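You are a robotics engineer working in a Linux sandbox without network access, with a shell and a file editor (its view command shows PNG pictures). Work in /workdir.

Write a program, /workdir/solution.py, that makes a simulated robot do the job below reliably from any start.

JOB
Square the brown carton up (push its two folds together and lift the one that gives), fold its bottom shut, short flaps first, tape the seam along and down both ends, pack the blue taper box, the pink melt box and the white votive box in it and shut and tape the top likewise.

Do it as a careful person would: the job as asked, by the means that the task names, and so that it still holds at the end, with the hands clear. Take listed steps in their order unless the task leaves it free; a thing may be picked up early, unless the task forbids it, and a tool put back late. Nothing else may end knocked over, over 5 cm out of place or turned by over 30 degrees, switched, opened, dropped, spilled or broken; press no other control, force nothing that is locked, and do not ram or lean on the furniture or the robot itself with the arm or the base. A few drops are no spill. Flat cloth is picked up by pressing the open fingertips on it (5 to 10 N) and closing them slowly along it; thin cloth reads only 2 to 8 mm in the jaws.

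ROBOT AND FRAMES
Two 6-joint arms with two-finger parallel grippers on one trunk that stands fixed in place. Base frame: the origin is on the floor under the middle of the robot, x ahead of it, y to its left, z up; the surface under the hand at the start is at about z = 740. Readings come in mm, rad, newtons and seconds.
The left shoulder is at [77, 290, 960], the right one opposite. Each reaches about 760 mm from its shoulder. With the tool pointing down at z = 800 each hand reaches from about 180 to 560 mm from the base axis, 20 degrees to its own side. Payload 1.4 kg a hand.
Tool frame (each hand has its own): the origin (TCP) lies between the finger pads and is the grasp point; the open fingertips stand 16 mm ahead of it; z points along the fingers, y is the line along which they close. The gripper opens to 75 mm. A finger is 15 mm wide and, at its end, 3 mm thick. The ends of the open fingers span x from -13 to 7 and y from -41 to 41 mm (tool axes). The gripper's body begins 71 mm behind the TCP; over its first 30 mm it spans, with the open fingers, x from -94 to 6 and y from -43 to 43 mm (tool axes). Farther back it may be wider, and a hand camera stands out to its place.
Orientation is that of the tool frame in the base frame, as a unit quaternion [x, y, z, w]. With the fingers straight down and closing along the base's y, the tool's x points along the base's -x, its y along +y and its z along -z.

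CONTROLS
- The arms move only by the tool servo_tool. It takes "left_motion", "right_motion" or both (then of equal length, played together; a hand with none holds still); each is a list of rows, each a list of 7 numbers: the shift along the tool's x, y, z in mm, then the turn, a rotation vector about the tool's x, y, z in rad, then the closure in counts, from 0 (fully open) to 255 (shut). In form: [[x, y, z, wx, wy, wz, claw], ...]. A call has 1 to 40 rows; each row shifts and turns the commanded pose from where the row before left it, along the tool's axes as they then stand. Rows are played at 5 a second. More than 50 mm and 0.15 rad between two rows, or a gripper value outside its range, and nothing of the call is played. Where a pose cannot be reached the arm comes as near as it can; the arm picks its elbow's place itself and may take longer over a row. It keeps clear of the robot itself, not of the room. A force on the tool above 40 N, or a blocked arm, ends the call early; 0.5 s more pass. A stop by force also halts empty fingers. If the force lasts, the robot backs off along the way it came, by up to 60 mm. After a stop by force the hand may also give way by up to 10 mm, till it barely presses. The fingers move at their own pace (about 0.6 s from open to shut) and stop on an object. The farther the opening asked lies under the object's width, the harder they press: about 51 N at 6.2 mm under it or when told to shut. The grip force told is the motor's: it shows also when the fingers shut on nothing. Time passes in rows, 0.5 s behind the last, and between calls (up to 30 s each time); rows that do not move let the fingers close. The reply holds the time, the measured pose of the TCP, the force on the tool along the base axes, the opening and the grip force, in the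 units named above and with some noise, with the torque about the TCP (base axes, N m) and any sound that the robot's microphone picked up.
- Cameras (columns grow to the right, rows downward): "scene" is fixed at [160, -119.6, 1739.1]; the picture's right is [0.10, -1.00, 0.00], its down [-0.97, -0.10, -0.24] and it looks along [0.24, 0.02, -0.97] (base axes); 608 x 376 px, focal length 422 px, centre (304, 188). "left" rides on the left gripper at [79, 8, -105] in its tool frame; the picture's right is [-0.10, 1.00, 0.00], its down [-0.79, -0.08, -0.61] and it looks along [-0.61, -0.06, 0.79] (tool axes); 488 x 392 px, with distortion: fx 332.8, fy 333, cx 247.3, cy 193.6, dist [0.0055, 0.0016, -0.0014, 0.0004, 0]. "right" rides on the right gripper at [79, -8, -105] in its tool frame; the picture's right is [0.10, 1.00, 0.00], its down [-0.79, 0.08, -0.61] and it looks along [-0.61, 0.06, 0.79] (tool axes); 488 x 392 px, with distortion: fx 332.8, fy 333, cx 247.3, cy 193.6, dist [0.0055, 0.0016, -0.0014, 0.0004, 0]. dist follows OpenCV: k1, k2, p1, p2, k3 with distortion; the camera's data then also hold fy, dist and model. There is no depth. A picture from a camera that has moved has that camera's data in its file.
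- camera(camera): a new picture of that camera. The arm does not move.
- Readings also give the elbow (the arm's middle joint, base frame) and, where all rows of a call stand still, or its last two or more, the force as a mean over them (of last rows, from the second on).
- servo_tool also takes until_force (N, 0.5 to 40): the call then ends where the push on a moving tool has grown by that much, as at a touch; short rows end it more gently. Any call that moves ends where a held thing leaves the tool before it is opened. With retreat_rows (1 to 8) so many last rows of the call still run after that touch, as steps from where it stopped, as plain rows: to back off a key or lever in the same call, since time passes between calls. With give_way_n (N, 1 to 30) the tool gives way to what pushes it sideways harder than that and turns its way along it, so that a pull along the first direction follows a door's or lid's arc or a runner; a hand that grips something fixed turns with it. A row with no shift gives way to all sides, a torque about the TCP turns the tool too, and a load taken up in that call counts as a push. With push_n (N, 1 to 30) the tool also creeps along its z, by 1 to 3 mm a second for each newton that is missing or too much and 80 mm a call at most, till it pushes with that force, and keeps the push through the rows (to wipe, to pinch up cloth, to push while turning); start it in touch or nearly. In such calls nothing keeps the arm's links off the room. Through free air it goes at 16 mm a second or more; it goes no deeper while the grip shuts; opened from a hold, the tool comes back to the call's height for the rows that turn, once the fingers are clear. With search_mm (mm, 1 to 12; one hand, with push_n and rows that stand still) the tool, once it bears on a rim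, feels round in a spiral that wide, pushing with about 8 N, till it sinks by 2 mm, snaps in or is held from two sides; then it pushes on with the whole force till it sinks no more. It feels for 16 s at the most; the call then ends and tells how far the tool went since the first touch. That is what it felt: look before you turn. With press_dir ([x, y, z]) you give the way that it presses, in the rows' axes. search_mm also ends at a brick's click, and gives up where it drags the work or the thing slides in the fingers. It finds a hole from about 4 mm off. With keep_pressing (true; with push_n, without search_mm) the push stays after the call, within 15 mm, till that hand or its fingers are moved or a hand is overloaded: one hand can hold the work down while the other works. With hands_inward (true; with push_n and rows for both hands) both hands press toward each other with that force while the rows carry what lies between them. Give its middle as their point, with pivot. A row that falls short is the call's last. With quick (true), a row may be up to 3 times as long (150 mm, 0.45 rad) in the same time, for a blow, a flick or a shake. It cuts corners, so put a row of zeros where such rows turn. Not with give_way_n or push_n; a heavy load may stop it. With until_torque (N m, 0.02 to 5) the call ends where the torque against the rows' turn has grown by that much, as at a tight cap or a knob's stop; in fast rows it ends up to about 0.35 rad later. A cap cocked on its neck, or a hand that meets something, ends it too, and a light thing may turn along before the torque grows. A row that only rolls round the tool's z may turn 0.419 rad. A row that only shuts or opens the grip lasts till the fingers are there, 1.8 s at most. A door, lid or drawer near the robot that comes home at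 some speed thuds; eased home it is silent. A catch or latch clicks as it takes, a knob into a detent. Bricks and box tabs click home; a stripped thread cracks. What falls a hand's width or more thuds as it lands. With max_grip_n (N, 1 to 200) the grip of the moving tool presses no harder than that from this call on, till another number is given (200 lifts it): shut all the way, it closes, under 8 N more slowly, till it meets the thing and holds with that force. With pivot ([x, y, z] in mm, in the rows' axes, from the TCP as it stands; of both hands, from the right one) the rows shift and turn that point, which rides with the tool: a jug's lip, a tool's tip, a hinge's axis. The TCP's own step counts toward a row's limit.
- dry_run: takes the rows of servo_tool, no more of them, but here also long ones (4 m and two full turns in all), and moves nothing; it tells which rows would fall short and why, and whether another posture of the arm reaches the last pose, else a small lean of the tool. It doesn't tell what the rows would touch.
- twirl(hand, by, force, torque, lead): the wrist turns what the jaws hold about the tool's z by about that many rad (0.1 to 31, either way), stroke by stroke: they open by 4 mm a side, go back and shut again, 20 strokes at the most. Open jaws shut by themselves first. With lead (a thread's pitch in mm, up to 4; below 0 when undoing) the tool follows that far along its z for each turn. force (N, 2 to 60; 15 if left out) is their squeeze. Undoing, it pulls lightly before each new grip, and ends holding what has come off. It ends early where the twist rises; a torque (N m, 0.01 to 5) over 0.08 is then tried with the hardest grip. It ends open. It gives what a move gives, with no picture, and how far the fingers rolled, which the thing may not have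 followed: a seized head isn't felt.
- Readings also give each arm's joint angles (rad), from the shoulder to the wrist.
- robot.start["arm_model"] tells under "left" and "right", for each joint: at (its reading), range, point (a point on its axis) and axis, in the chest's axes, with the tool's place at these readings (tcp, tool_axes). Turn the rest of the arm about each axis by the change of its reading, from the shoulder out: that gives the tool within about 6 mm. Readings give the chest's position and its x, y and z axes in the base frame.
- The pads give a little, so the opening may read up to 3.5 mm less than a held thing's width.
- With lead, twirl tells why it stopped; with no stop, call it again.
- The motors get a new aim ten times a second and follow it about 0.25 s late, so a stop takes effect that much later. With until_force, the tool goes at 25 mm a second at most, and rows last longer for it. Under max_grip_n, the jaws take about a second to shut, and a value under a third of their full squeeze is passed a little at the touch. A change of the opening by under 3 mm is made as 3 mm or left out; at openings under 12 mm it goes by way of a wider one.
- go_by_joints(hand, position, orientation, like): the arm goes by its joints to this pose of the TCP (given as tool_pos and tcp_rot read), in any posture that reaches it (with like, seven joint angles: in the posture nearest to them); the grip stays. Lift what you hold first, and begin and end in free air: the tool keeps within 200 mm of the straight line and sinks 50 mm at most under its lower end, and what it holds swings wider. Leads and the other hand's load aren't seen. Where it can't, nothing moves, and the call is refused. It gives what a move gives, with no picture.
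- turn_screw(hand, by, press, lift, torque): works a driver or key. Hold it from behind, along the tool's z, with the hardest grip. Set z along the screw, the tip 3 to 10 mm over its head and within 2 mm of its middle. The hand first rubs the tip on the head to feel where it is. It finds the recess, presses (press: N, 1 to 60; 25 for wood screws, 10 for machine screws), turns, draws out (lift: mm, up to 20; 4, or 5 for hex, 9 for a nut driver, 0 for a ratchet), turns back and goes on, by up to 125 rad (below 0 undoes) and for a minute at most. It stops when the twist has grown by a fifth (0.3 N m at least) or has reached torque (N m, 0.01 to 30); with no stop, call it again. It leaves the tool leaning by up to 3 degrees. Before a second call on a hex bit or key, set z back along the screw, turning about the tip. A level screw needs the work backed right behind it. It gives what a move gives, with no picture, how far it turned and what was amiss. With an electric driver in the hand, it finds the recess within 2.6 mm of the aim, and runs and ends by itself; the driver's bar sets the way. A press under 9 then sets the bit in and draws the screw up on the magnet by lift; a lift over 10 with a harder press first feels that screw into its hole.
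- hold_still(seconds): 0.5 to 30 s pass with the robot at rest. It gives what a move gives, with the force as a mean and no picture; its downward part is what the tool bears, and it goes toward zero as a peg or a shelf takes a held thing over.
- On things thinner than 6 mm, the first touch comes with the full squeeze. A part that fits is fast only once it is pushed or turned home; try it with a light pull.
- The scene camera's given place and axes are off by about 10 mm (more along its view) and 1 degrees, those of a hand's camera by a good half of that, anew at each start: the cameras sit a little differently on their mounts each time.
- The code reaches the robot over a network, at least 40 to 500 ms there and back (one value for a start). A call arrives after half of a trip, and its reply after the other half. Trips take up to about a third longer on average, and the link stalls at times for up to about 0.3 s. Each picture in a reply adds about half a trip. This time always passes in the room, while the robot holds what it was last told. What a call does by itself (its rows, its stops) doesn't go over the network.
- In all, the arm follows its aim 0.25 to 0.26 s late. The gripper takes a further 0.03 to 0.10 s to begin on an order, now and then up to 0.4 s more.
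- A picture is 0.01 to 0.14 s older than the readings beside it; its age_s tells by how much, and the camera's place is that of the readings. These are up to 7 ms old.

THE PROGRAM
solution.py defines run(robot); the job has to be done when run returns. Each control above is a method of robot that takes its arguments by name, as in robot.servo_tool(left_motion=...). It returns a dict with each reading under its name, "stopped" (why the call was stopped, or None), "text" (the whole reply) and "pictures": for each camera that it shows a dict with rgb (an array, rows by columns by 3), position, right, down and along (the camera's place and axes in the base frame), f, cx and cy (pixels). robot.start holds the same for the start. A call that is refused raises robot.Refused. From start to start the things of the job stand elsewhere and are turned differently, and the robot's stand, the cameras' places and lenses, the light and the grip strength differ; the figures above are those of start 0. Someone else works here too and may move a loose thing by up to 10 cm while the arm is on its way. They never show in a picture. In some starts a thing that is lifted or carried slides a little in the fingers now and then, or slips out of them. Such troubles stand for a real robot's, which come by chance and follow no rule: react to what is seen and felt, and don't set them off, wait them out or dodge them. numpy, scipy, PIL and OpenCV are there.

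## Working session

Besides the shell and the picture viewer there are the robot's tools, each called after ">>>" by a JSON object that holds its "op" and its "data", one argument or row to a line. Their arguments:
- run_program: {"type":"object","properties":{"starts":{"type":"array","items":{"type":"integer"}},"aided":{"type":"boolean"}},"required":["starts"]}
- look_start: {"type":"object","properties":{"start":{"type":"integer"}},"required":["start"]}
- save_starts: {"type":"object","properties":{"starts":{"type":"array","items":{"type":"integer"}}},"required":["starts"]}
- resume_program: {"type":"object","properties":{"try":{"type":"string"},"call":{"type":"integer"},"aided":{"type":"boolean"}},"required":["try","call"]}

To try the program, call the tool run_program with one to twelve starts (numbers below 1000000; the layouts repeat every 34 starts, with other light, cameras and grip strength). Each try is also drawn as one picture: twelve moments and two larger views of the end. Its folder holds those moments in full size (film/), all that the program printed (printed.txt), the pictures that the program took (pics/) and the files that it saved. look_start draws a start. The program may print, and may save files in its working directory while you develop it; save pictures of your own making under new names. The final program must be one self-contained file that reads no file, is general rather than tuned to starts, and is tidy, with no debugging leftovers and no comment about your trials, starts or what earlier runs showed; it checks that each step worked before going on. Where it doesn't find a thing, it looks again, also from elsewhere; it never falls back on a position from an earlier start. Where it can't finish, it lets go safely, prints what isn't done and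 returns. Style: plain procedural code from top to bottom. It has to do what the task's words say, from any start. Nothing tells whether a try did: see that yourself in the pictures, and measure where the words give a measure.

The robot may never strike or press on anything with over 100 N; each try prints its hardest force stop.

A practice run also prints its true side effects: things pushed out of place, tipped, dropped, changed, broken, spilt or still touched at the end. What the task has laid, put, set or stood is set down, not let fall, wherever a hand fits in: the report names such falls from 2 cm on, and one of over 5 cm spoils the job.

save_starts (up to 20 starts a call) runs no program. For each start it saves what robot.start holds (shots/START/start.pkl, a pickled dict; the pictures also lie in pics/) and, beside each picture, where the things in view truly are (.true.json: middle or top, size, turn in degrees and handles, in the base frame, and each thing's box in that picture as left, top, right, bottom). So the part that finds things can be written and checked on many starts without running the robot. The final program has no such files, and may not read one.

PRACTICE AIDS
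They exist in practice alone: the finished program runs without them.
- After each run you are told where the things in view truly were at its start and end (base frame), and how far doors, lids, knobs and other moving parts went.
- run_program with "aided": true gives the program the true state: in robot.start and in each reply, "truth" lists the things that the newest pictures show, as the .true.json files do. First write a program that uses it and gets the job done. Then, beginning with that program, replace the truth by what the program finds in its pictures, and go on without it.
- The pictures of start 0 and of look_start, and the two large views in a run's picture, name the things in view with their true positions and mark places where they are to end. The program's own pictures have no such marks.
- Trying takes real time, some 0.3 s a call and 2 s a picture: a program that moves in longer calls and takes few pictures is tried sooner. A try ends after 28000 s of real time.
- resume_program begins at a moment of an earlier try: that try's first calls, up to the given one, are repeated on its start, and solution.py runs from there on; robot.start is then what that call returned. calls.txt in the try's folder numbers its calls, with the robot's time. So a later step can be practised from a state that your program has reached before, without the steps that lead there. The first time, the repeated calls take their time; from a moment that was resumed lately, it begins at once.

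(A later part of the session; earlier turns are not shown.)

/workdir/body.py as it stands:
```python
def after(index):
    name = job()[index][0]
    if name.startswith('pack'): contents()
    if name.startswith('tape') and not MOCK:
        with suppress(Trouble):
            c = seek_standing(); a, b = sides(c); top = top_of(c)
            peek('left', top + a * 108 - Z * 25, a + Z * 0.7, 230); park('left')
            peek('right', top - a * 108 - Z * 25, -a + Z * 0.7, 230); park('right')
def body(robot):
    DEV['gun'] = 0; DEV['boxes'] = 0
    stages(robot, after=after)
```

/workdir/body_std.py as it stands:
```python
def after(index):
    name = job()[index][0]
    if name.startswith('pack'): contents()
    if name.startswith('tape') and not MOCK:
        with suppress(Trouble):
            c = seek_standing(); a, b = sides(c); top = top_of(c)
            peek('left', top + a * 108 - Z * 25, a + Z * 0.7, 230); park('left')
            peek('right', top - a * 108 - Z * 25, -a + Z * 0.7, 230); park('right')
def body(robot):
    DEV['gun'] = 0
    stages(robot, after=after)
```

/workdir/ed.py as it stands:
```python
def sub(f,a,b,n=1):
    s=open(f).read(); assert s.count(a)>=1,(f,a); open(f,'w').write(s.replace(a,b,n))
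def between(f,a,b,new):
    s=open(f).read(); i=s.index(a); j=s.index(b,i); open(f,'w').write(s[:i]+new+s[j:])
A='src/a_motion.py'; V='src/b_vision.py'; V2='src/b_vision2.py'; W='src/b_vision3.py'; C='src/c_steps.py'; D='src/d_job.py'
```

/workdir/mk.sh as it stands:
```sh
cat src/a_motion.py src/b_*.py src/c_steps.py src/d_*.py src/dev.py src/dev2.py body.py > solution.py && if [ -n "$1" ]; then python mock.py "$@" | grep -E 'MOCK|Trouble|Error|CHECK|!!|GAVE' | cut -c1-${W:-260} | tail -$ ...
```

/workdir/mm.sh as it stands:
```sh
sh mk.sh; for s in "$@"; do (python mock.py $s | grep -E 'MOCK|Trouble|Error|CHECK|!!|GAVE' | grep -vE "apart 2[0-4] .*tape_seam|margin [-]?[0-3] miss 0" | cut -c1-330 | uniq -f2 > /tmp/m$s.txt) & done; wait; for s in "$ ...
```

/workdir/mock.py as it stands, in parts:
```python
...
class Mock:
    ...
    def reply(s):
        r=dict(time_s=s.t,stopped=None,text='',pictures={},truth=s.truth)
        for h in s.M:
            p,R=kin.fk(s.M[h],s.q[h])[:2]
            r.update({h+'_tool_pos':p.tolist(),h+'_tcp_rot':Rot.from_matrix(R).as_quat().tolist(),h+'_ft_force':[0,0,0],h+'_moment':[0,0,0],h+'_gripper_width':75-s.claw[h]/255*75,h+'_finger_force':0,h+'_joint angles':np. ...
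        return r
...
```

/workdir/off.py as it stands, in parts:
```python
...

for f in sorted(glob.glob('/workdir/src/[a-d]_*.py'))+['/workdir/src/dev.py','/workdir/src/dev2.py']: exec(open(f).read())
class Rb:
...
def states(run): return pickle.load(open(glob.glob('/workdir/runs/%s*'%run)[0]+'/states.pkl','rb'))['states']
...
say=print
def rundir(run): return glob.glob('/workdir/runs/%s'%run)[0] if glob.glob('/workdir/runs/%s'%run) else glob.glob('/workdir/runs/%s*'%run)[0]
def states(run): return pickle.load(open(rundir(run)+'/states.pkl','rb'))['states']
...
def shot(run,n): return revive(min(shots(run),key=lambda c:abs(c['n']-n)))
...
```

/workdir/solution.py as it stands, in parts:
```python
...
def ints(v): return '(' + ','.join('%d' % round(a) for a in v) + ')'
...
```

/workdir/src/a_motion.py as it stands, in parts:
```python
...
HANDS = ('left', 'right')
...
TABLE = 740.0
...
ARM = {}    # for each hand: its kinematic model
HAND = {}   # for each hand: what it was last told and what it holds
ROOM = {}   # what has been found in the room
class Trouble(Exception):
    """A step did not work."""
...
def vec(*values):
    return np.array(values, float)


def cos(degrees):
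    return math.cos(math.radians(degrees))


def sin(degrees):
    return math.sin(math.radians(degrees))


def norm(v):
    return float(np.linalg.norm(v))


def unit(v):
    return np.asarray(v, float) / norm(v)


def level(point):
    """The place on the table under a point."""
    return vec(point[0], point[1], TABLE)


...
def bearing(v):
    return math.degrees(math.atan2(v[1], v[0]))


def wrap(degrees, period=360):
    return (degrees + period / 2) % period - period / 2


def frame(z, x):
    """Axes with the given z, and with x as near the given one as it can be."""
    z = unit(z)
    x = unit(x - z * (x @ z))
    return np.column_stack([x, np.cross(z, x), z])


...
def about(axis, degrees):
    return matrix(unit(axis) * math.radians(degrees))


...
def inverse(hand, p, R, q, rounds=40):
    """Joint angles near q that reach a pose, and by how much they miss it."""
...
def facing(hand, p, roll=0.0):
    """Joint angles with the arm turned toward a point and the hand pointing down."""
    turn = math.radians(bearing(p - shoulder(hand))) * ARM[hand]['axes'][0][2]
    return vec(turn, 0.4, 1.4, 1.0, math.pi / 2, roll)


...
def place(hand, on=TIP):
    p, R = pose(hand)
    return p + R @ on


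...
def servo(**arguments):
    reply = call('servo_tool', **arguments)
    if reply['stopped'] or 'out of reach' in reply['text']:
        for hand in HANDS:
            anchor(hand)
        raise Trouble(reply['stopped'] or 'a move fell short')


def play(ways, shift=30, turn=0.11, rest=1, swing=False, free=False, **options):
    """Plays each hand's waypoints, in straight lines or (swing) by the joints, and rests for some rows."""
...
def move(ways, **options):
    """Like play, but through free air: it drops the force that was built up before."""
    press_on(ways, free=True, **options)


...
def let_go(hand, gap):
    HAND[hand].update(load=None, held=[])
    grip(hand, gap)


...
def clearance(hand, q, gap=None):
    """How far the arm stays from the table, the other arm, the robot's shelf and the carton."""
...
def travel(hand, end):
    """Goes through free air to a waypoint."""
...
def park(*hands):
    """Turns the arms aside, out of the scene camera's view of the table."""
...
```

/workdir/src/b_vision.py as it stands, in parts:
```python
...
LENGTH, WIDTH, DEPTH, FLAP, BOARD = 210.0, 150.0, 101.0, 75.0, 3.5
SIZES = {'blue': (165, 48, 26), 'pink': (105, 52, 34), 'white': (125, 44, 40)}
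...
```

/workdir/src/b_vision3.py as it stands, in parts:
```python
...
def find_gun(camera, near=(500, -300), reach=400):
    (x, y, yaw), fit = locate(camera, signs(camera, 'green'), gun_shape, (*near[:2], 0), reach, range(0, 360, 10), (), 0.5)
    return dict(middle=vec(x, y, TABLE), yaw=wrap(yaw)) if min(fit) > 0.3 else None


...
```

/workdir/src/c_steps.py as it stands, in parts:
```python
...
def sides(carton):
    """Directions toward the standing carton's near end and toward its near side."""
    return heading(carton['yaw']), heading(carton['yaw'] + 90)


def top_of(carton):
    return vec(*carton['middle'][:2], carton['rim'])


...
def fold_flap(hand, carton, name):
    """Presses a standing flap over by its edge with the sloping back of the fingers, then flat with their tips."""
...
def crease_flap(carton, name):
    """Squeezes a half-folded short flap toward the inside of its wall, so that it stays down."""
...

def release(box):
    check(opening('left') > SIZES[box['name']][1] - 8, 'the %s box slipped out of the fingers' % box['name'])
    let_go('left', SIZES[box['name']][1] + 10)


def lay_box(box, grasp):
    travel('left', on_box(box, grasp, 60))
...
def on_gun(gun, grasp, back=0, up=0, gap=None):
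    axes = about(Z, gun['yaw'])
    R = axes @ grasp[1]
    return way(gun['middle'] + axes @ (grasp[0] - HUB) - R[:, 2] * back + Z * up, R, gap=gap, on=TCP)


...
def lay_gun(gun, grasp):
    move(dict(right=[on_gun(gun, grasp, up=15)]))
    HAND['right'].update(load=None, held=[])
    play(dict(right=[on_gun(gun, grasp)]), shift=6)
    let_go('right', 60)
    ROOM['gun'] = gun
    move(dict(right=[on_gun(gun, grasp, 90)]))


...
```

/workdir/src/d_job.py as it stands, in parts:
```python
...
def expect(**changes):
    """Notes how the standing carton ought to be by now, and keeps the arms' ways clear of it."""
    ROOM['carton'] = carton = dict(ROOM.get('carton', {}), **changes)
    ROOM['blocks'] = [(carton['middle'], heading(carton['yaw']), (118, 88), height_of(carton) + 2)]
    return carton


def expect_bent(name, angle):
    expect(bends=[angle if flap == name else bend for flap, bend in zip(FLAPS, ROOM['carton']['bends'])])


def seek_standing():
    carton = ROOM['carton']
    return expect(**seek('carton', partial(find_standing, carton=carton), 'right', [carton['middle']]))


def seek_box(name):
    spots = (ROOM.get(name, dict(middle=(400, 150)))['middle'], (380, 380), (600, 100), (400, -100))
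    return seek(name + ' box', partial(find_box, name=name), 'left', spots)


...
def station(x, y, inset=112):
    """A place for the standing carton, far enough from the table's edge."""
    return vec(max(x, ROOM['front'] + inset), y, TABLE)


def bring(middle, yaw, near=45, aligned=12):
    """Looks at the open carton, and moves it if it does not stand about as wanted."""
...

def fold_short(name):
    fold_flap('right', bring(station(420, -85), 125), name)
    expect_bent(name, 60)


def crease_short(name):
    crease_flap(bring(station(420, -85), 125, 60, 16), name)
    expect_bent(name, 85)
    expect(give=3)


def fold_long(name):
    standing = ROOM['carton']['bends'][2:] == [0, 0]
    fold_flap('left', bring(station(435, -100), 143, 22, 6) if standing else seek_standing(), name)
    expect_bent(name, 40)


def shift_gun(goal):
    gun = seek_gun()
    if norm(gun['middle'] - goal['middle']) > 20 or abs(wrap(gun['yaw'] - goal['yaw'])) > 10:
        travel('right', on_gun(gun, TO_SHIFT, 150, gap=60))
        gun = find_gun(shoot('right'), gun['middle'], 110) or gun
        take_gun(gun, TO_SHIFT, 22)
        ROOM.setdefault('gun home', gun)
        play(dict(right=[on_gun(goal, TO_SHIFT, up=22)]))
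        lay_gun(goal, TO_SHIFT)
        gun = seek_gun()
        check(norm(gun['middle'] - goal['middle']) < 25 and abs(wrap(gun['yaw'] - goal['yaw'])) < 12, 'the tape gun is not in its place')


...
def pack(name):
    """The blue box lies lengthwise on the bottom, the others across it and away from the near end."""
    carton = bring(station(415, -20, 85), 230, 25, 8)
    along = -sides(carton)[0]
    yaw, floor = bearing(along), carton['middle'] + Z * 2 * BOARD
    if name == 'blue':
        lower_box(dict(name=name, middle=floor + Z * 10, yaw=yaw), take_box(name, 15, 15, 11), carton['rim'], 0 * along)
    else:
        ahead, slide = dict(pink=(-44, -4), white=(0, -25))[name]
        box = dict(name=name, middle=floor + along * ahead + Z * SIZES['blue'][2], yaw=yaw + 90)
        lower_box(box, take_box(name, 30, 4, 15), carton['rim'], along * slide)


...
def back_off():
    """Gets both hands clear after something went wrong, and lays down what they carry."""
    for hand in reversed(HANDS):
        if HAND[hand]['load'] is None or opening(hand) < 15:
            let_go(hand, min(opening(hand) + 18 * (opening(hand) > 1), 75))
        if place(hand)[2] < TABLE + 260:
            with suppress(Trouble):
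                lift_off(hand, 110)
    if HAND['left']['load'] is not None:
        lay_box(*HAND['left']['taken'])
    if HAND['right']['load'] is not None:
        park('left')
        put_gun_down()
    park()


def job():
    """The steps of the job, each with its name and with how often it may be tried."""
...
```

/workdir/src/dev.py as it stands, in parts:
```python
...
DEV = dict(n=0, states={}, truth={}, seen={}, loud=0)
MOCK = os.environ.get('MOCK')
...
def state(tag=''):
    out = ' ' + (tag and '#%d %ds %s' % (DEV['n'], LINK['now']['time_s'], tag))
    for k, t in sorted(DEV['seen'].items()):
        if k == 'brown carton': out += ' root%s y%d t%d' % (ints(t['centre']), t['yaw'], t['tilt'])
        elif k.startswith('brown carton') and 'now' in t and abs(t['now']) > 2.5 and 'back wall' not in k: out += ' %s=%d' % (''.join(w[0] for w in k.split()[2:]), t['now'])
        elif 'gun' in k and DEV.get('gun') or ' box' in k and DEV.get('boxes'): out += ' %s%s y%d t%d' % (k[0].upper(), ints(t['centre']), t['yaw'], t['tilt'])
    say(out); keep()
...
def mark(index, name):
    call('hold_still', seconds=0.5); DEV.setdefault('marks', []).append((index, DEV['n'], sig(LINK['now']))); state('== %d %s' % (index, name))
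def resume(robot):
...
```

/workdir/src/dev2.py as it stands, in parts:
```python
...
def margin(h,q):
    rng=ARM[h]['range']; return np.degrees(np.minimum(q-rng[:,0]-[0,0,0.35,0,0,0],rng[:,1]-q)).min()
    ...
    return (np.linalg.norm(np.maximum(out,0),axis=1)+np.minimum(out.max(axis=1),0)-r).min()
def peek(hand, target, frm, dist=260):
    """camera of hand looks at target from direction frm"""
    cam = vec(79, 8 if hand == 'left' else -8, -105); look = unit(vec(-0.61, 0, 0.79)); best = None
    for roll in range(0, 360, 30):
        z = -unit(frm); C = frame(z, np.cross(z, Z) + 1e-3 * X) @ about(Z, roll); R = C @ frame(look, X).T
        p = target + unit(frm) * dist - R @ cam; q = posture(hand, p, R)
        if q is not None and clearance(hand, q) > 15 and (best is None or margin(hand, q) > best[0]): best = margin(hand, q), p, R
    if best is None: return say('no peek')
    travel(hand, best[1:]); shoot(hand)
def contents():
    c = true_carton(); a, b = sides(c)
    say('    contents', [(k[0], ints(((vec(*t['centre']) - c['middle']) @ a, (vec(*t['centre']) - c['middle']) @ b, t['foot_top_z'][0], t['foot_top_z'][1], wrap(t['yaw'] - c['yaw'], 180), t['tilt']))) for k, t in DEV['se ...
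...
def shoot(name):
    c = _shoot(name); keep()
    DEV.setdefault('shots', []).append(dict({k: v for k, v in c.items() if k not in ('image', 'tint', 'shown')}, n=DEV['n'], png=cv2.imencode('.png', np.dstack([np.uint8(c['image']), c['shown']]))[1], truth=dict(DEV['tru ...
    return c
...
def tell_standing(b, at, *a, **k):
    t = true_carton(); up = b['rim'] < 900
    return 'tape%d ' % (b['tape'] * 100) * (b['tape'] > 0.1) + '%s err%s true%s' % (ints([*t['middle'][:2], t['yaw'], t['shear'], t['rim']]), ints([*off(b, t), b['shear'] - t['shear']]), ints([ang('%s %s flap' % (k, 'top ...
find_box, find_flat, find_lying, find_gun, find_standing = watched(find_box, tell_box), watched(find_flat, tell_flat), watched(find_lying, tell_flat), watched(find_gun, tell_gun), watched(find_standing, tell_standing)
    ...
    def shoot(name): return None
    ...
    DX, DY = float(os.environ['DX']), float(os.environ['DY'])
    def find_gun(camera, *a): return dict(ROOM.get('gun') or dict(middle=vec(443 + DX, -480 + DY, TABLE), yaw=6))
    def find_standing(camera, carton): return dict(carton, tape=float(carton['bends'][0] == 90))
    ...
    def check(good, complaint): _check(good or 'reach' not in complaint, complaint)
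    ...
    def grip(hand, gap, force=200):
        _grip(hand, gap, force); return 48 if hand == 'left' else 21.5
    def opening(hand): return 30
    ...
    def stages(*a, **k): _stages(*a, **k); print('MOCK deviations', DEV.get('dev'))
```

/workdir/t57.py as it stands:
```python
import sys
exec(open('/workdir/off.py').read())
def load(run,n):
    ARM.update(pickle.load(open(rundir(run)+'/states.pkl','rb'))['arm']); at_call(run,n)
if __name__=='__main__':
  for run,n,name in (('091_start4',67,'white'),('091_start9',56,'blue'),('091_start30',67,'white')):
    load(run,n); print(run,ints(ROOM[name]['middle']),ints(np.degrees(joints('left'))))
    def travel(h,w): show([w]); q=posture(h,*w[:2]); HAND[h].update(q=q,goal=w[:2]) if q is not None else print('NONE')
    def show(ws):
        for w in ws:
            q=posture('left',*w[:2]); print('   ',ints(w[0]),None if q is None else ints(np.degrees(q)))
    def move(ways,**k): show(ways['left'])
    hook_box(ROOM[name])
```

```bash
cd /workdir && cat > t70.py <<'E'
exec(open('off.py').read())
import sys
for run,a,b in (('090_start23',57,64),('090_start23',78,84),('090_start8',45,51),('091_start23',52,70)):
    st=states(run); wh=pickle.load(open(rundir(run)+'/states.pkl','rb')).get('where') or {}
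    print(run)
    for n in range(a,b+1):
        if n in st:
            H,room,now,truth=pickle.loads(st[n])
            t=[v for k,v in truth.items() if k.startswith('pink' if '23' in run else 'white') and k.endswith('box')][0]
            print(n,wh.get(n),now['time_s'],ints(now['left_tool_pos']),'w',now['left_gripper_width'],'f',now['left_finger_force'],ints(t['centre']),t['yaw'],t['tilt'])
E
python t70.py; grep -n "def take_box" -A26 runs/090_start23/solution.py | head -40
```

```text
090_start23
57 shoot:486 136.6 (477,212,876) w 74.8 f 0.0 (538,227,757) 14.0 0
58 take_box:1215 139.1 (527,230,818) w 74.8 f 0.1 (538,227,757) 14.0 0
59 take_box:1216 140.5 (530,228,772) w 74.8 f 0.1 (538,227,757) 14.0 0
61 take_box:1223 145.0 (529,227,839) w 51.1 f 22.8 (538,230,827) 14.0 1
64 anchor:258 151.6 (272,426,827) w 0.0 f 4.8 (265,432,757) 91.0 0
090_start23
78 shoot:486 180.8 (255,369,872) w 74.9 f 0.0 (265,432,757) 91.0 0
79 take_box:1215 183.3 (261,426,816) w 74.9 f 0.0 (265,432,757) 91.0 0
80 take_box:1216 184.7 (262,427,772) w 74.9 f 0.0 (265,432,757) 91.0 0
84 anchor:258 190.9 (264,427,833) w 0.0 f 0.0 (267,434,757) 90.0 0
090_start8
45 shoot:486 102.9 (316,73,881) w 74.9 f 0.1 (368,119,760) 39.0 0
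46 take_box:1215 105.3 (362,111,825) w 66.1 f 0.1 (368,119,760) 39.0 0
47 take_box:1216 106.7 (362,110,781) w 66.1 f 0.1 (368,119,760) 39.0 0
51 anchor:258 113.2 (363,111,852) w 0.0 f 18.7 (367,119,760) 38.0 0
091_start23
52 lay_box:1270 134.8 (270,584,772) w 47.8 f 22.5 (538,227,757) 14.0 0
54 lay_box:1273 138.7 (273,586,837) w 57.8 f 0.0 (538,227,757) 14.0 0
55 mark:1728 139.8 (272,585,837) w 57.8 f 0.0 (538,227,757) 14.0 0
56 take_box:1241 144.3 (474,209,875) w 74.8 f 0.1 (538,227,757) 14.0 0
57 shoot:488 144.3 (474,209,875) w 74.8 f 0.1 (538,227,757) 14.0 0
58 take_box:1248 146.8 (524,230,819) w 74.8 f 0.0 (538,227,757) 14.0 0
59 take_box:1249 148.3 (529,227,773) w 74.8 f 0.1 (538,227,757) 14.0 0
61 take_box:1256 152.9 (525,227,833) w 51.1 f 22.9 (534,230,817) 14.0 1
62 lay_box:1269 157.4 (269,421,828) w 51.1 f 23.1 (269,434,814) 90.0 1
63 lay_box:1270 159.6 (268,421,771) w 51.1 f 22.8 (268,434,758) 91.0 1
65 lay_box:1273 163.2 (270,423,834) w 62.1 f 0.0 (269,434,757) 91.0 0
66 mark:1728 164.3 (270,422,834) w 62.1 f 0.0 (269,434,757) 91.0 0
67 hook_box:1229 169.1 (548,125,842) w 0.0 f 44.7 (269,434,757) 91.0 0
68 hook_box:1230 174.8 (492,107,861) w 0.0 f 45.8 (269,434,757) 91.0 0
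69 park:481 180.9 (68,597,1046) w 0.0 f 45.1 (269,434,757) 91.0 0
70 shoot:488 180.9 (68,597,1046) w 0.0 f 45.1 (269,434,757) 91.0 0
1201:def take_box(name, ahead=0, pitch=0, depth=20):
1202-    """Picks a box up from the table and gives the grasp; it looks again and draws the box nearer as it has to."""
1203-    length, width, height = SIZES[name]
1204-    grasp = ahead, max(height - depth, 9), pitch
1205-    for _ in range(12):
1206-        box, seen = ROOM[name], None
1207-        if within_reach(box):
1208-            travel('left', on_box(box, (60, height + 80, 0), gap=75))
1209-            seen = find_box(shoot('left'), name, box['middle'], 110)
1210-        else:
1211-            hook_box(box)
1212-        ROOM[name] = seen or seek_box(name)
1213-        if not seen or norm(seen['middle'] - box['middle']) > 25:
1214-            continue
1215-        travel('left', on_box(seen, grasp, 45, min(75, width + 22)))
1216-        move(dict(left=[on_box(seen, grasp)]), shift=15)
1217-        if abs(grip('left', 0, 25) - width) < 6:
1218-            (p, R), along = pose('left'), heading(seen['yaw'])
1219-            inside = [(*(R.T @ (seen['middle'] + along * share * (length / 2 - 22) + Z * height / 2 - p)), 32) for share in (-1, 0, 1)]
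1220-            tip = place('left') - seen['middle']
1221-            taken = tip @ along, tip[2], math.degrees(math.asin(R[:, 2] @ along))
1222-            HAND['left'].update(load=(Z * WEIGHTS[name], np.array(inside[1][:3])), held=inside, taken=(seen, taken))
1223-            move(dict(left=[on_box(seen, taken, 70)]), shift=15)
1224-            return taken
1225-        let_go('left', 75)
1226-        lift_off('left', 70)
1227-    raise Trouble('the %s box could not be picked up' % name)
```

```bash
cd /workdir && cat t59.py && python t59.py 093_start5 574 590 && grep -n "snap" runs/091_*/diag.txt | cut -c1-120
```

```text
import sys
exec(open('t57.py').read().split("if __name__")[0])
run=sys.argv[1]; old=pickle.load(open(rundir(run)+'/states.pkl','rb')); ARM.update(old['arm']); last=None
for k in range(int(sys.argv[2]),int(sys.argv[3])+1):
    if k in old['states']:
        at_call(run,k); t=true_carton(); a,b=sides(ROOM['carton']); top=top_of(ROOM['carton']); rel=lambda p: ints([(p-top)@a,(p-top)@b,p[2]-top[2]])
        part='bottom' if t['rim']>900 else 'top'; roller=TO_TAPE[1].T@-TO_TAPE[0]
        line='c%s y%d f%s'%(rel(top_of(t)),t['yaw'],ints([ang('%s %s flap'%(n,part)) or 0 for n in ('front','back')]))
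        print(k,old['where'][k].split(':')[0][:5],line,'L',rel(place('left')),ints(LINK['now']['left_ft_force']),'R',rel(place('right',roller)))
574 tape_ c(-4,-1,0) y143 f(90,90) L (48,-59,-2) (2,0,17) R (81,3,5)
575 tape_ c(-4,-1,0) y143 f(90,90) L (48,-59,-2) (2,0,18) R (88,2,5)
576 tape_ c(-4,-1,0) y143 f(90,90) L (48,-59,-2) (2,1,17) R (98,-1,4)
577 tape_ c(-4,-1,0) y143 f(90,90) L (48,-59,-2) (3,0,17) R (91,3,9)
578 tape_ c(-4,-1,0) y143 f(90,90) L (48,-59,-2) (2,0,17) R (130,3,-23)
579 tape_ c(-4,-1,0) y143 f(90,90) L (48,-59,-2) (3,-1,18) R (113,3,-21)
580 tape_ c(-4,-1,0) y143 f(90,90) L (48,-59,-2) (2,-1,18) R (113,2,-20)
581 tape_ c(-4,-1,0) y143 f(90,90) L (48,-59,-2) (3,0,18) R (111,-2,-22)
582 tape_ c(-4,-1,0) y143 f(90,90) L (48,-59,-2) (2,1,18) R (113,-1,-40)
583 tape_ c(-4,-1,0) y143 f(90,90) L (48,-59,-2) (2,0,17) R (114,1,-64)
584 tape_ c(-4,-1,0) y143 f(90,90) L (48,-59,-2) (2,0,18) R (114,-5,-59)
585 tape_ c(-4,-1,0) y143 f(90,90) L (48,-59,-2) (3,1,17) R (134,4,-64)
586 tape_ c(-4,-1,0) y143 f(90,90) L (48,-59,-2) (2,-1,18) R (134,1,41)
587 tape_ c(-4,-1,0) y143 f(90,90) L (48,-59,-2) (2,0,18) R (160,0,144)
588 lift_ c(-4,-1,0) y143 f(90,90) L (46,-60,62) (0,1,-2) R (159,1,144)
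589 park c(-4,-1,0) y143 f(90,90) L (726,-332,184) (0,4,2) R (160,-1,144)
590 put_g c(-4,-1,0) y143 f(90,90) L (725,-330,183) (0,4,2) R (-198,135,-2)
runs/091_start1/diag.txt:81:   #396 tape_seam:1391 heard: snap
runs/091_start22/diag.txt:66:   #326 tape_seam:1392 heard: snap
runs/091_start23/diag.txt:63:   #313 tape_seam:1391 heard: snap
runs/091_start26/diag.txt:75:   #376 tape_seam:1391 heard: snap
runs/091_start5/diag.txt:54:   #286 tape_seam:1392 heard: snap
```

```bash
cd /workdir && python t59.py 091_start5 262 287 | cut -c1-20,60-; python t59.py 091_start1 389 397 | cut -c1-20,60-;python t59.py 091_start22 319 327 | cut -c1-20,60-; python t59.py 093_start5 551 574 | cut -c1-20,60-; grep -E "#2[5-8][0-9] tape" runs/091_start5/diag.txt
```

```text
262 tape_ c(-4,3,0) 87,-1,8)
263 tape_ c(-4,3,0) -56,-2,8)
264 tape_ c(-4,3,0) 32,-1,8)
265 stead c(-3,2,0) -30,-1,8)
266 stead c(-3,2,0) 30,-1,8)
267 stead c(-3,2,0) -30,-1,8)
268 stead c(-3,2,0)  (-30,-1,8)
269 tape_ c(-3,2,0)  (-15,3,8)
270 tape_ c(-3,2,0)  (12,3,8)
271 tape_ c(-3,2,0)  (42,5,8)
272 tape_ c(-3,2,0)  (65,3,7)
273 tape_ c(-3,2,0)  (75,2,6)
274 tape_ c(-3,2,0)  (86,1,6)
275 tape_ c(-3,2,0)  (90,2,6)
276 tape_ c(-3,2,0)  (95,3,6)
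277 tape_ c(-3,2,0) (93,3,12)
278 tape_ c(-3,2,0)  (133,3,-20)
279 tape_ c(-3,2,0)  (115,3,-19)
280 tape_ c(-3,2,0)  (115,1,-20)
281 tape_ c(-3,2,0)  (113,-2,-21)
282 tape_ c(-3,2,0)  (114,1,-39)
283 tape_ c(-3,2,0)  (115,2,-61)
284 tape_ c(-3,2,0)  (115,-2,-59)
285 tape_ c(-3,2,0)  (132,4,-60)
286 tape_ c(-3,2,0)  (138,3,44)
287 tape_ c(-3,2,0)  (160,1,143)
389 tape_ c(0,2,0) y(93,2,10)
390 tape_ c(0,2,0) y(131,0,-18)
391 tape_ c(0,2,0) y(110,4,-12)
392 tape_ c(0,2,0) y(109,2,-12)
393 tape_ c(0,2,0) y(107,-3,-13)
394 tape_ c(0,2,0) y(108,-1,-34)
395 tape_ c(0,2,0) y(108,1,-58)
396 tape_ c(0,2,0) y(110,-2,-57)
397 tape_ c(0,2,0) y(129,1,-56)
319 tape_ c(2,-2,0)  (117,5,-18)
320 tape_ c(2,-2,0) (117,1,-16)
321 tape_ c(2,-2,0) (116,-4,-20)
322 tape_ c(2,-2,0) (117,2,-43)
323 tape_ c(2,-2,0)  (117,1,-66)
324 tape_ c(2,-2,0) (118,-5,-62)
325 tape_ c(2,-2,0) (138,1,-60)
326 tape_ c(2,-2,0) (138,0,42)
327 tape_ c(2,-2,0)  (163,0,142)
551 tape_ c(-4,-1,0)(-139,1,43)
552 tape_ c(-4,-1,0)(-151,3,-54)
553 tape_ c(-4,-1,0)(-124,1,-54)
554 tape_ c(-4,-1,0)(-121,1,-55)
555 tape_ c(-4,-1,0)(-120,0,-55)
556 tape_ c(-4,-1,0)(-120,-3,-36)
557 tape_ c(-4,-1,0)(-120,-5,-11)
558 tape_ c(-4,-1,0)(-89,-7,7)
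559 tape_ c(-4,-1,0)(-93,0,20)
560 tape_ c(-4,-1,0)(-87,5,7)
561 tape_ c(-4,-1,0)(-87,4,6)
562 tape_ c(-4,-1,0)(-89,-6,4)
563 tape_ c(-4,-1,0)(-64,-3,5)
564 tape_ c(-4,-1,0)(-37,0,5)
565 stead c(-4,-1,0)(-36,0,5)
566 stead c(-4,-1,0)-36,0,5)
567 stead c(-4,-1,0)-36,0,5)
568 stead c(-4,-1,0) (-36,0,5)
569 tape_ c(-4,-1,0) (-18,4,5)
570 tape_ c(-4,-1,0)R (7,6,5)
571 tape_ c(-4,-1,0) (40,4,4)
572 tape_ c(-4,-1,0) (59,2,4)
573 tape_ c(-4,-1,0) (73,2,4)
574 tape_ c(-4,-1,0) (81,3,5)
   #256 tape_seam:1368 heard: rip
   #257 tape_seam:1369 heard: rip
   #258 tape_seam:1372 heard: rip
   #263 tape_seam:1377 heard: rip
   #264 tape_seam:1377 heard: rip
   #269 tape_seam:1380 heard: rip
   #270 tape_seam:1380 heard: rip
   #271 tape_seam:1380 heard: rip, rip
   #272 tape_seam:1380 heard: rip, rip
   #274 tape_seam:1385 heard: rip
   #281 tape_seam:1390 heard: rip
   #282 tape_seam:1390 heard: rip
   #283 tape_seam:1391 heard: rip
   #286 tape_seam:1392 heard: snap
```

```bash
cd /workdir && cat > e1.py <<'E'
exec(open('ed.py').read())
sub(A,"""        raise Trouble(reply['stopped'] or 'a move fell short')
""","""        raise Trouble(reply['stopped'] or 'a move fell short')
    for hand in HANDS:
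        check(HAND[hand]['load'] is None or opening(hand) > 15, 'the %s hand has lost its load' % hand)
""")
sub(C,"""def release(box):
    check(opening('left') > SIZES[box['name']][1] - 8, 'the %s box slipped out of the fingers' % box['name'])
    let_go('left', SIZES[box['name']][1] + 10)


""","")
sub(C,"    release(box)\n","    let_go('left', SIZES[box['name']][1] + 10)\n",2)
sub(D,"""def seek_box(name):""","""def confirm(carton):
    \"\"\"Makes sure that the carton stood where the hand expected it while it worked.\"\"\"
    check(norm(seek_standing()['middle'] - carton['middle']) < 30, 'the carton was moved meanwhile')


def seek_box(name):""")
between(D,"def fold_short(name):","def shift_gun(goal):",'''def fold_short(name):
    carton = bring(station(420, -85), 125)
    fold_flap('right', carton, name)
    expect_bent(name, 60)
    confirm(carton)


def crease_short(name):
    carton = bring(station(420, -85), 125, 60, 16)
    crease_flap(carton, name)
    expect_bent(name, 85)
    expect(give=3)
    confirm(carton)


def fold_long(name):
    standing = ROOM['carton']['bends'][2:] == [0, 0]
    carton = bring(station(435, -100), 143, 22, 6) if standing else seek_standing()
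    fold_flap('left', carton, name)
    expect_bent(name, 40)
    confirm(carton)


''')
sub(D,"""    yaw, floor = bearing(along), carton['middle'] + Z * 2 * BOARD
    if name == 'blue':""","""    yaw, floor = bearing(along), carton['middle'] + Z * 2 * BOARD
    if norm(ROOM[name]['middle'] - carton['middle']) < 60:
        return
    if name == 'blue':""")
sub(D,"""    for hand in reversed(HANDS):
        if HAND""","""    if HAND['left']['load'] is not None and opening('left') < 15:
        box = HAND['left']['taken'][0]
        ROOM[box['name']] = dict(box, middle=level(place('left', HAND['left']['load'][1])))
    for hand in reversed(HANDS):
        if HAND""")
F='src/dev2.py'
between(F,"def peek(hand","def contents():",'''def peek(hand, target, normal):
    """camera of hand looks at a wall's point from as straight as it can"""
    cam = vec(79, 8 if hand == 'left' else -8, -105); look = unit(vec(-0.45, 0, 0.89))
    for el, az in sorted(product((25, 40, 55, 68), (0, 30, -30, 55, -55)), key=lambda p: -cos(p[0]) * cos(p[1])):
        frm = about(Z, az) @ normal * cos(el) + Z * sin(el); best = None
        for roll, dist in product(range(0, 360, 45), (240,)):
            z = -frm; C = frame(z, np.cross(z, Z) + 1e-3 * X) @ about(Z, roll); R = C @ frame(look, X).T
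            p = target + frm * dist - R @ cam; q, miss = inverse(hand, p, R, facing(hand, p), 25)
            if miss < 1 and margin(hand, q) > 4 and clearance(hand, q, 75) > 25 and (best is None or margin(hand, q) > best[0]): best = margin(hand, q), p, R
        if best:
            travel(hand, (*best[1:], 0)); shoot(hand); return say('    peek #%d' % DEV['n'], el, az)
    say('no peek')
''')
sub(F,"return 'tape%d ' % (b['tape'] * 100) * (b['tape'] > 0.1) + '%s","return ('tape%d ' % (b['tape'] * 100) if b['tape'] > 0.1 else '') + '%s")
sub('src/dev.py',"state('== %d %s' % (index, name))","state('== %d %s [%s]' % (index, name, time.strftime('%H:%M')))")
open('body.py','w').write('''def after(index):
    name = job()[index][0]
    if name.startswith('pack') and not MOCK: contents()
    if name.startswith('tape'):
        with suppress(Trouble):
            c = ROOM['carton']; a, b = sides(c); top = top_of(c)
            peek('left', top + a * 108 - Z * 25, a); park('left')
            peek('right', top - a * 108 - Z * 25, -a); park('right')
def body(robot):
    DEV['gun'] = 0; DEV['boxes'] = 0
    stages(robot, after=after)
''')
E
python e1.py && cp body.py body_std.py && cat mock.py | head -60; time python - <<'E'
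exec(open('off.py').read())
old=pickle.load(open(rundir('093_start5')+'/states.pkl','rb')); ARM.update(old['arm'])
c=shot('093_start5',596)
print(tell_standing(dict(ROOM['carton'],tape=1.0),None))
E
```

```text
"""mock.py START | RUN CALL : runs solution.py on a kinematic stand-in (no physics)."""
import sys,glob,pickle,os,runpy,numpy as np,kin,lay,traceback
from scipy.spatial.transform import Rotation as Rot
class Mock:
    class Refused(Exception): pass
    def __init__(s,start,run=None,n=0):
        s.M,s.start=kin.load(start); s.q={h:s.M[h]['at'].copy() for h in s.M}; s.truth=list(lay.full(start).values()); s.t=0; s.claw={h:0 for h in s.M}
        s.pics=s.start['pictures']
        if run:
            st=pickle.load(open(run+'/states.pkl','rb'))['states']; H,room,now,truth=pickle.loads(st[max(k for k in st if k<=n)])
            s.q={h:H[h]['q'] for h in H}; s.cmd={h:H[h]['aim'] for h in H}; s.claw={h:H[h]['claw'] for h in H}
            s.truth=[dict(v,name=k) for k,v in truth.items()]
            s.t=now['time_s']; s.start=s.reply(); s.start.update({k:now[k] for k in ('left_tool_pos','right_tool_pos')})
        else:
            s.cmd={h:kin.fk(s.M[h],s.q[h])[:2] for h in s.M}; s.start=dict(s.start,truth=s.truth)
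    def reply(s):
        r=dict(time_s=s.t,stopped=None,text='',pictures={},truth=s.truth)
        for h in s.M:
            p,R=kin.fk(s.M[h],s.q[h])[:2]
            r.update({h+'_tool_pos':p.tolist(),h+'_tcp_rot':Rot.from_matrix(R).as_quat().tolist(),h+'_ft_force':[0,0,0],h+'_moment':[0,0,0],h+'_gripper_width':75-s.claw[h]/255*75,h+'_finger_force':0,h+'_joint angles':np.insert(s.q[h],2,0).tolist()})
        return r
    def servo_tool(s,**kw):
        LAG=0
        for h in s.M:
            rows=kw.get(h+'_motion') or []
            assert len(rows)<=40
            for r in rows:
                assert np.linalg.norm(r[:3])<=50 and np.linalg.norm(r[3:6])<=0.15 and 0<=r[6]<=255,r
                p,R=s.cmd[h]; s.cmd[h]=(p+R@r[:3],R@Rot.from_rotvec(r[3:6]).as_matrix()); s.claw[h]=r[6]
                q,e=kin.ik(s.M[h],*s.cmd[h],s.q[h])
                if e>3: print('MOCK: out of reach',h,s.cmd[h][0],e)
                s.q[h]=np.clip(s.q[h],q-LAG,q+LAG)
        s.t+=0.8+0.2*max(len(kw.get(h+'_motion') or []) for h in s.M)
        return s.reply()
    def go_by_joints(s,hand,position,orientation,like): s.cmd[hand]=np.array(position),Rot.from_quat(orientation).as_matrix(); return s.reply()
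    def hold_still(s,seconds): s.t+=seconds; return s.reply()
    def camera(s,camera): return dict(pictures={camera:s.pics[camera]},text='',truth=s.truth)
if len(sys.argv)>2:
    run=glob.glob('/workdir/runs/%s*'%sys.argv[1])[0]; r=Mock(int(run.split('start')[1])%34,run,int(sys.argv[2]))
else: r=Mock(int(sys.argv[1]))
d=lay.shift({t['name']:t for t in r.truth}); d=np.zeros(2) if d is None else np.round(d/50)*50; os.environ['DX'],os.environ['DY']=map(str,d)
os.makedirs('/tmp/mock',exist_ok=True); os.chdir('/tmp/mock'); os.environ['MOCK']='1'
runpy.run_path('/workdir/solution.py')['run'](r); print('MOCK END, time %.0f'%r.t)
tape100 (441,-101,143,2,842) err(-4,1,0,0) true(90,90,90,90)
real	0m0.507s
user	0m0.587s
sys	0m0.052s
```

```bash
cd /workdir && cat > e2.py <<'E'
exec(open('ed.py').read())
between(D,"    if HAND['left']['load'] is not None and opening('left') < 15:","        if place(hand)[2] < TABLE + 260:","""    for hand in HANDS:
        if HAND[hand]['load'] is not None and opening(hand) < 15:
            thing = HAND[hand]['taken'][0]
            ROOM[thing['name']] = dict(thing, middle=level(place(hand, HAND[hand]['load'][1])))
            HAND[hand].update(load=None, held=[])
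    for hand in reversed(HANDS):
        if HAND[hand]['load'] is None:
            grip(hand, min(opening(hand) + 18 * (opening(hand) > 1), 75))
""")
sub(W,"return dict(middle=vec(x, y, TABLE), yaw=wrap(yaw)) if min(fit) > 0.3","return dict(name='gun', middle=vec(x, y, TABLE), yaw=wrap(yaw)) if min(fit) > 0.3")
sub(C,"    ROOM['gun'] = gun\n    move(dict(right=[on_gun(gun, grasp, 90)]))","    ROOM['gun'] = dict(gun, name='gun')\n    move(dict(right=[on_gun(gun, grasp, 90)]))")
sub('src/dev2.py',"dict(middle=vec(443 + DX, -480 + DY, TABLE), yaw=6)","dict(name='gun', middle=vec(443 + DX, -480 + DY, TABLE), yaw=6)")
E
python e2.py && sed -n '/^def back_off/,/^def job/p' src/d_job.py && time sh mm.sh 12 4 && grep -h -E "peek" /tmp/mock/*.txt; python mock.py 12 | grep -i peek
```

```text
def back_off():
    """Gets both hands clear after something went wrong, and lays down what they carry."""
    for hand in HANDS:
        if HAND[hand]['load'] is not None and opening(hand) < 15:
            thing = HAND[hand]['taken'][0]
            ROOM[thing['name']] = dict(thing, middle=level(place(hand, HAND[hand]['load'][1])))
            HAND[hand].update(load=None, held=[])
    for hand in reversed(HANDS):
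        if HAND[hand]['load'] is None:
            grip(hand, min(opening(hand) + 18 * (opening(hand) > 1), 75))
        if place(hand)[2] < TABLE + 260:
            with suppress(Trouble):
                lift_off(hand, 110)
    if HAND['left']['load'] is not None:
        lay_box(*HAND['left']['taken'])
    if HAND['right']['load'] is not None:
        park('left')
        put_gun_down()
    park()


def job():
-- 12
MOCK deviations {'within_reach': 68, 'take_box': 7, 'lay_box': 0, 'hook_box': 49, 'drag_flat': 27, 'pin_lower_layer': 0, 'lift_off': 12, 'fold_flap': 24, 'crease_flap': 20, 'work': 21, 'carry': 10, 'steady': 0, 'align': 32, 'turn_over': 0, 'lower_box': 16, 'shove_contents': 9}
MOCK END, time 1387
-- 4
MOCK deviations {'within_reach': 51, 'take_box': 10, 'lay_box': 0, 'hook_box': 42, 'drag_flat': 9, 'pin_lower_layer': 7, 'lift_off': 12, 'fold_flap': 24, 'crease_flap': 20, 'work': 21, 'carry': 10, 'steady': 0, 'align': 32, 'turn_over': 0, 'lower_box': 16, 'shove_contents': 9}
MOCK END, time 1352
    peek #263 25 0
    peek #266 68 -55
    peek #530 25 0
    peek #532 40 -55
real	0m35.429s
user	1m9.421s
sys	0m0.252s
grep: /tmp/mock/*.txt: No such file or directory
```

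```bash
cd /workdir && sh mk.sh && cp -r src old/src_094
```

```text
(no output)
```

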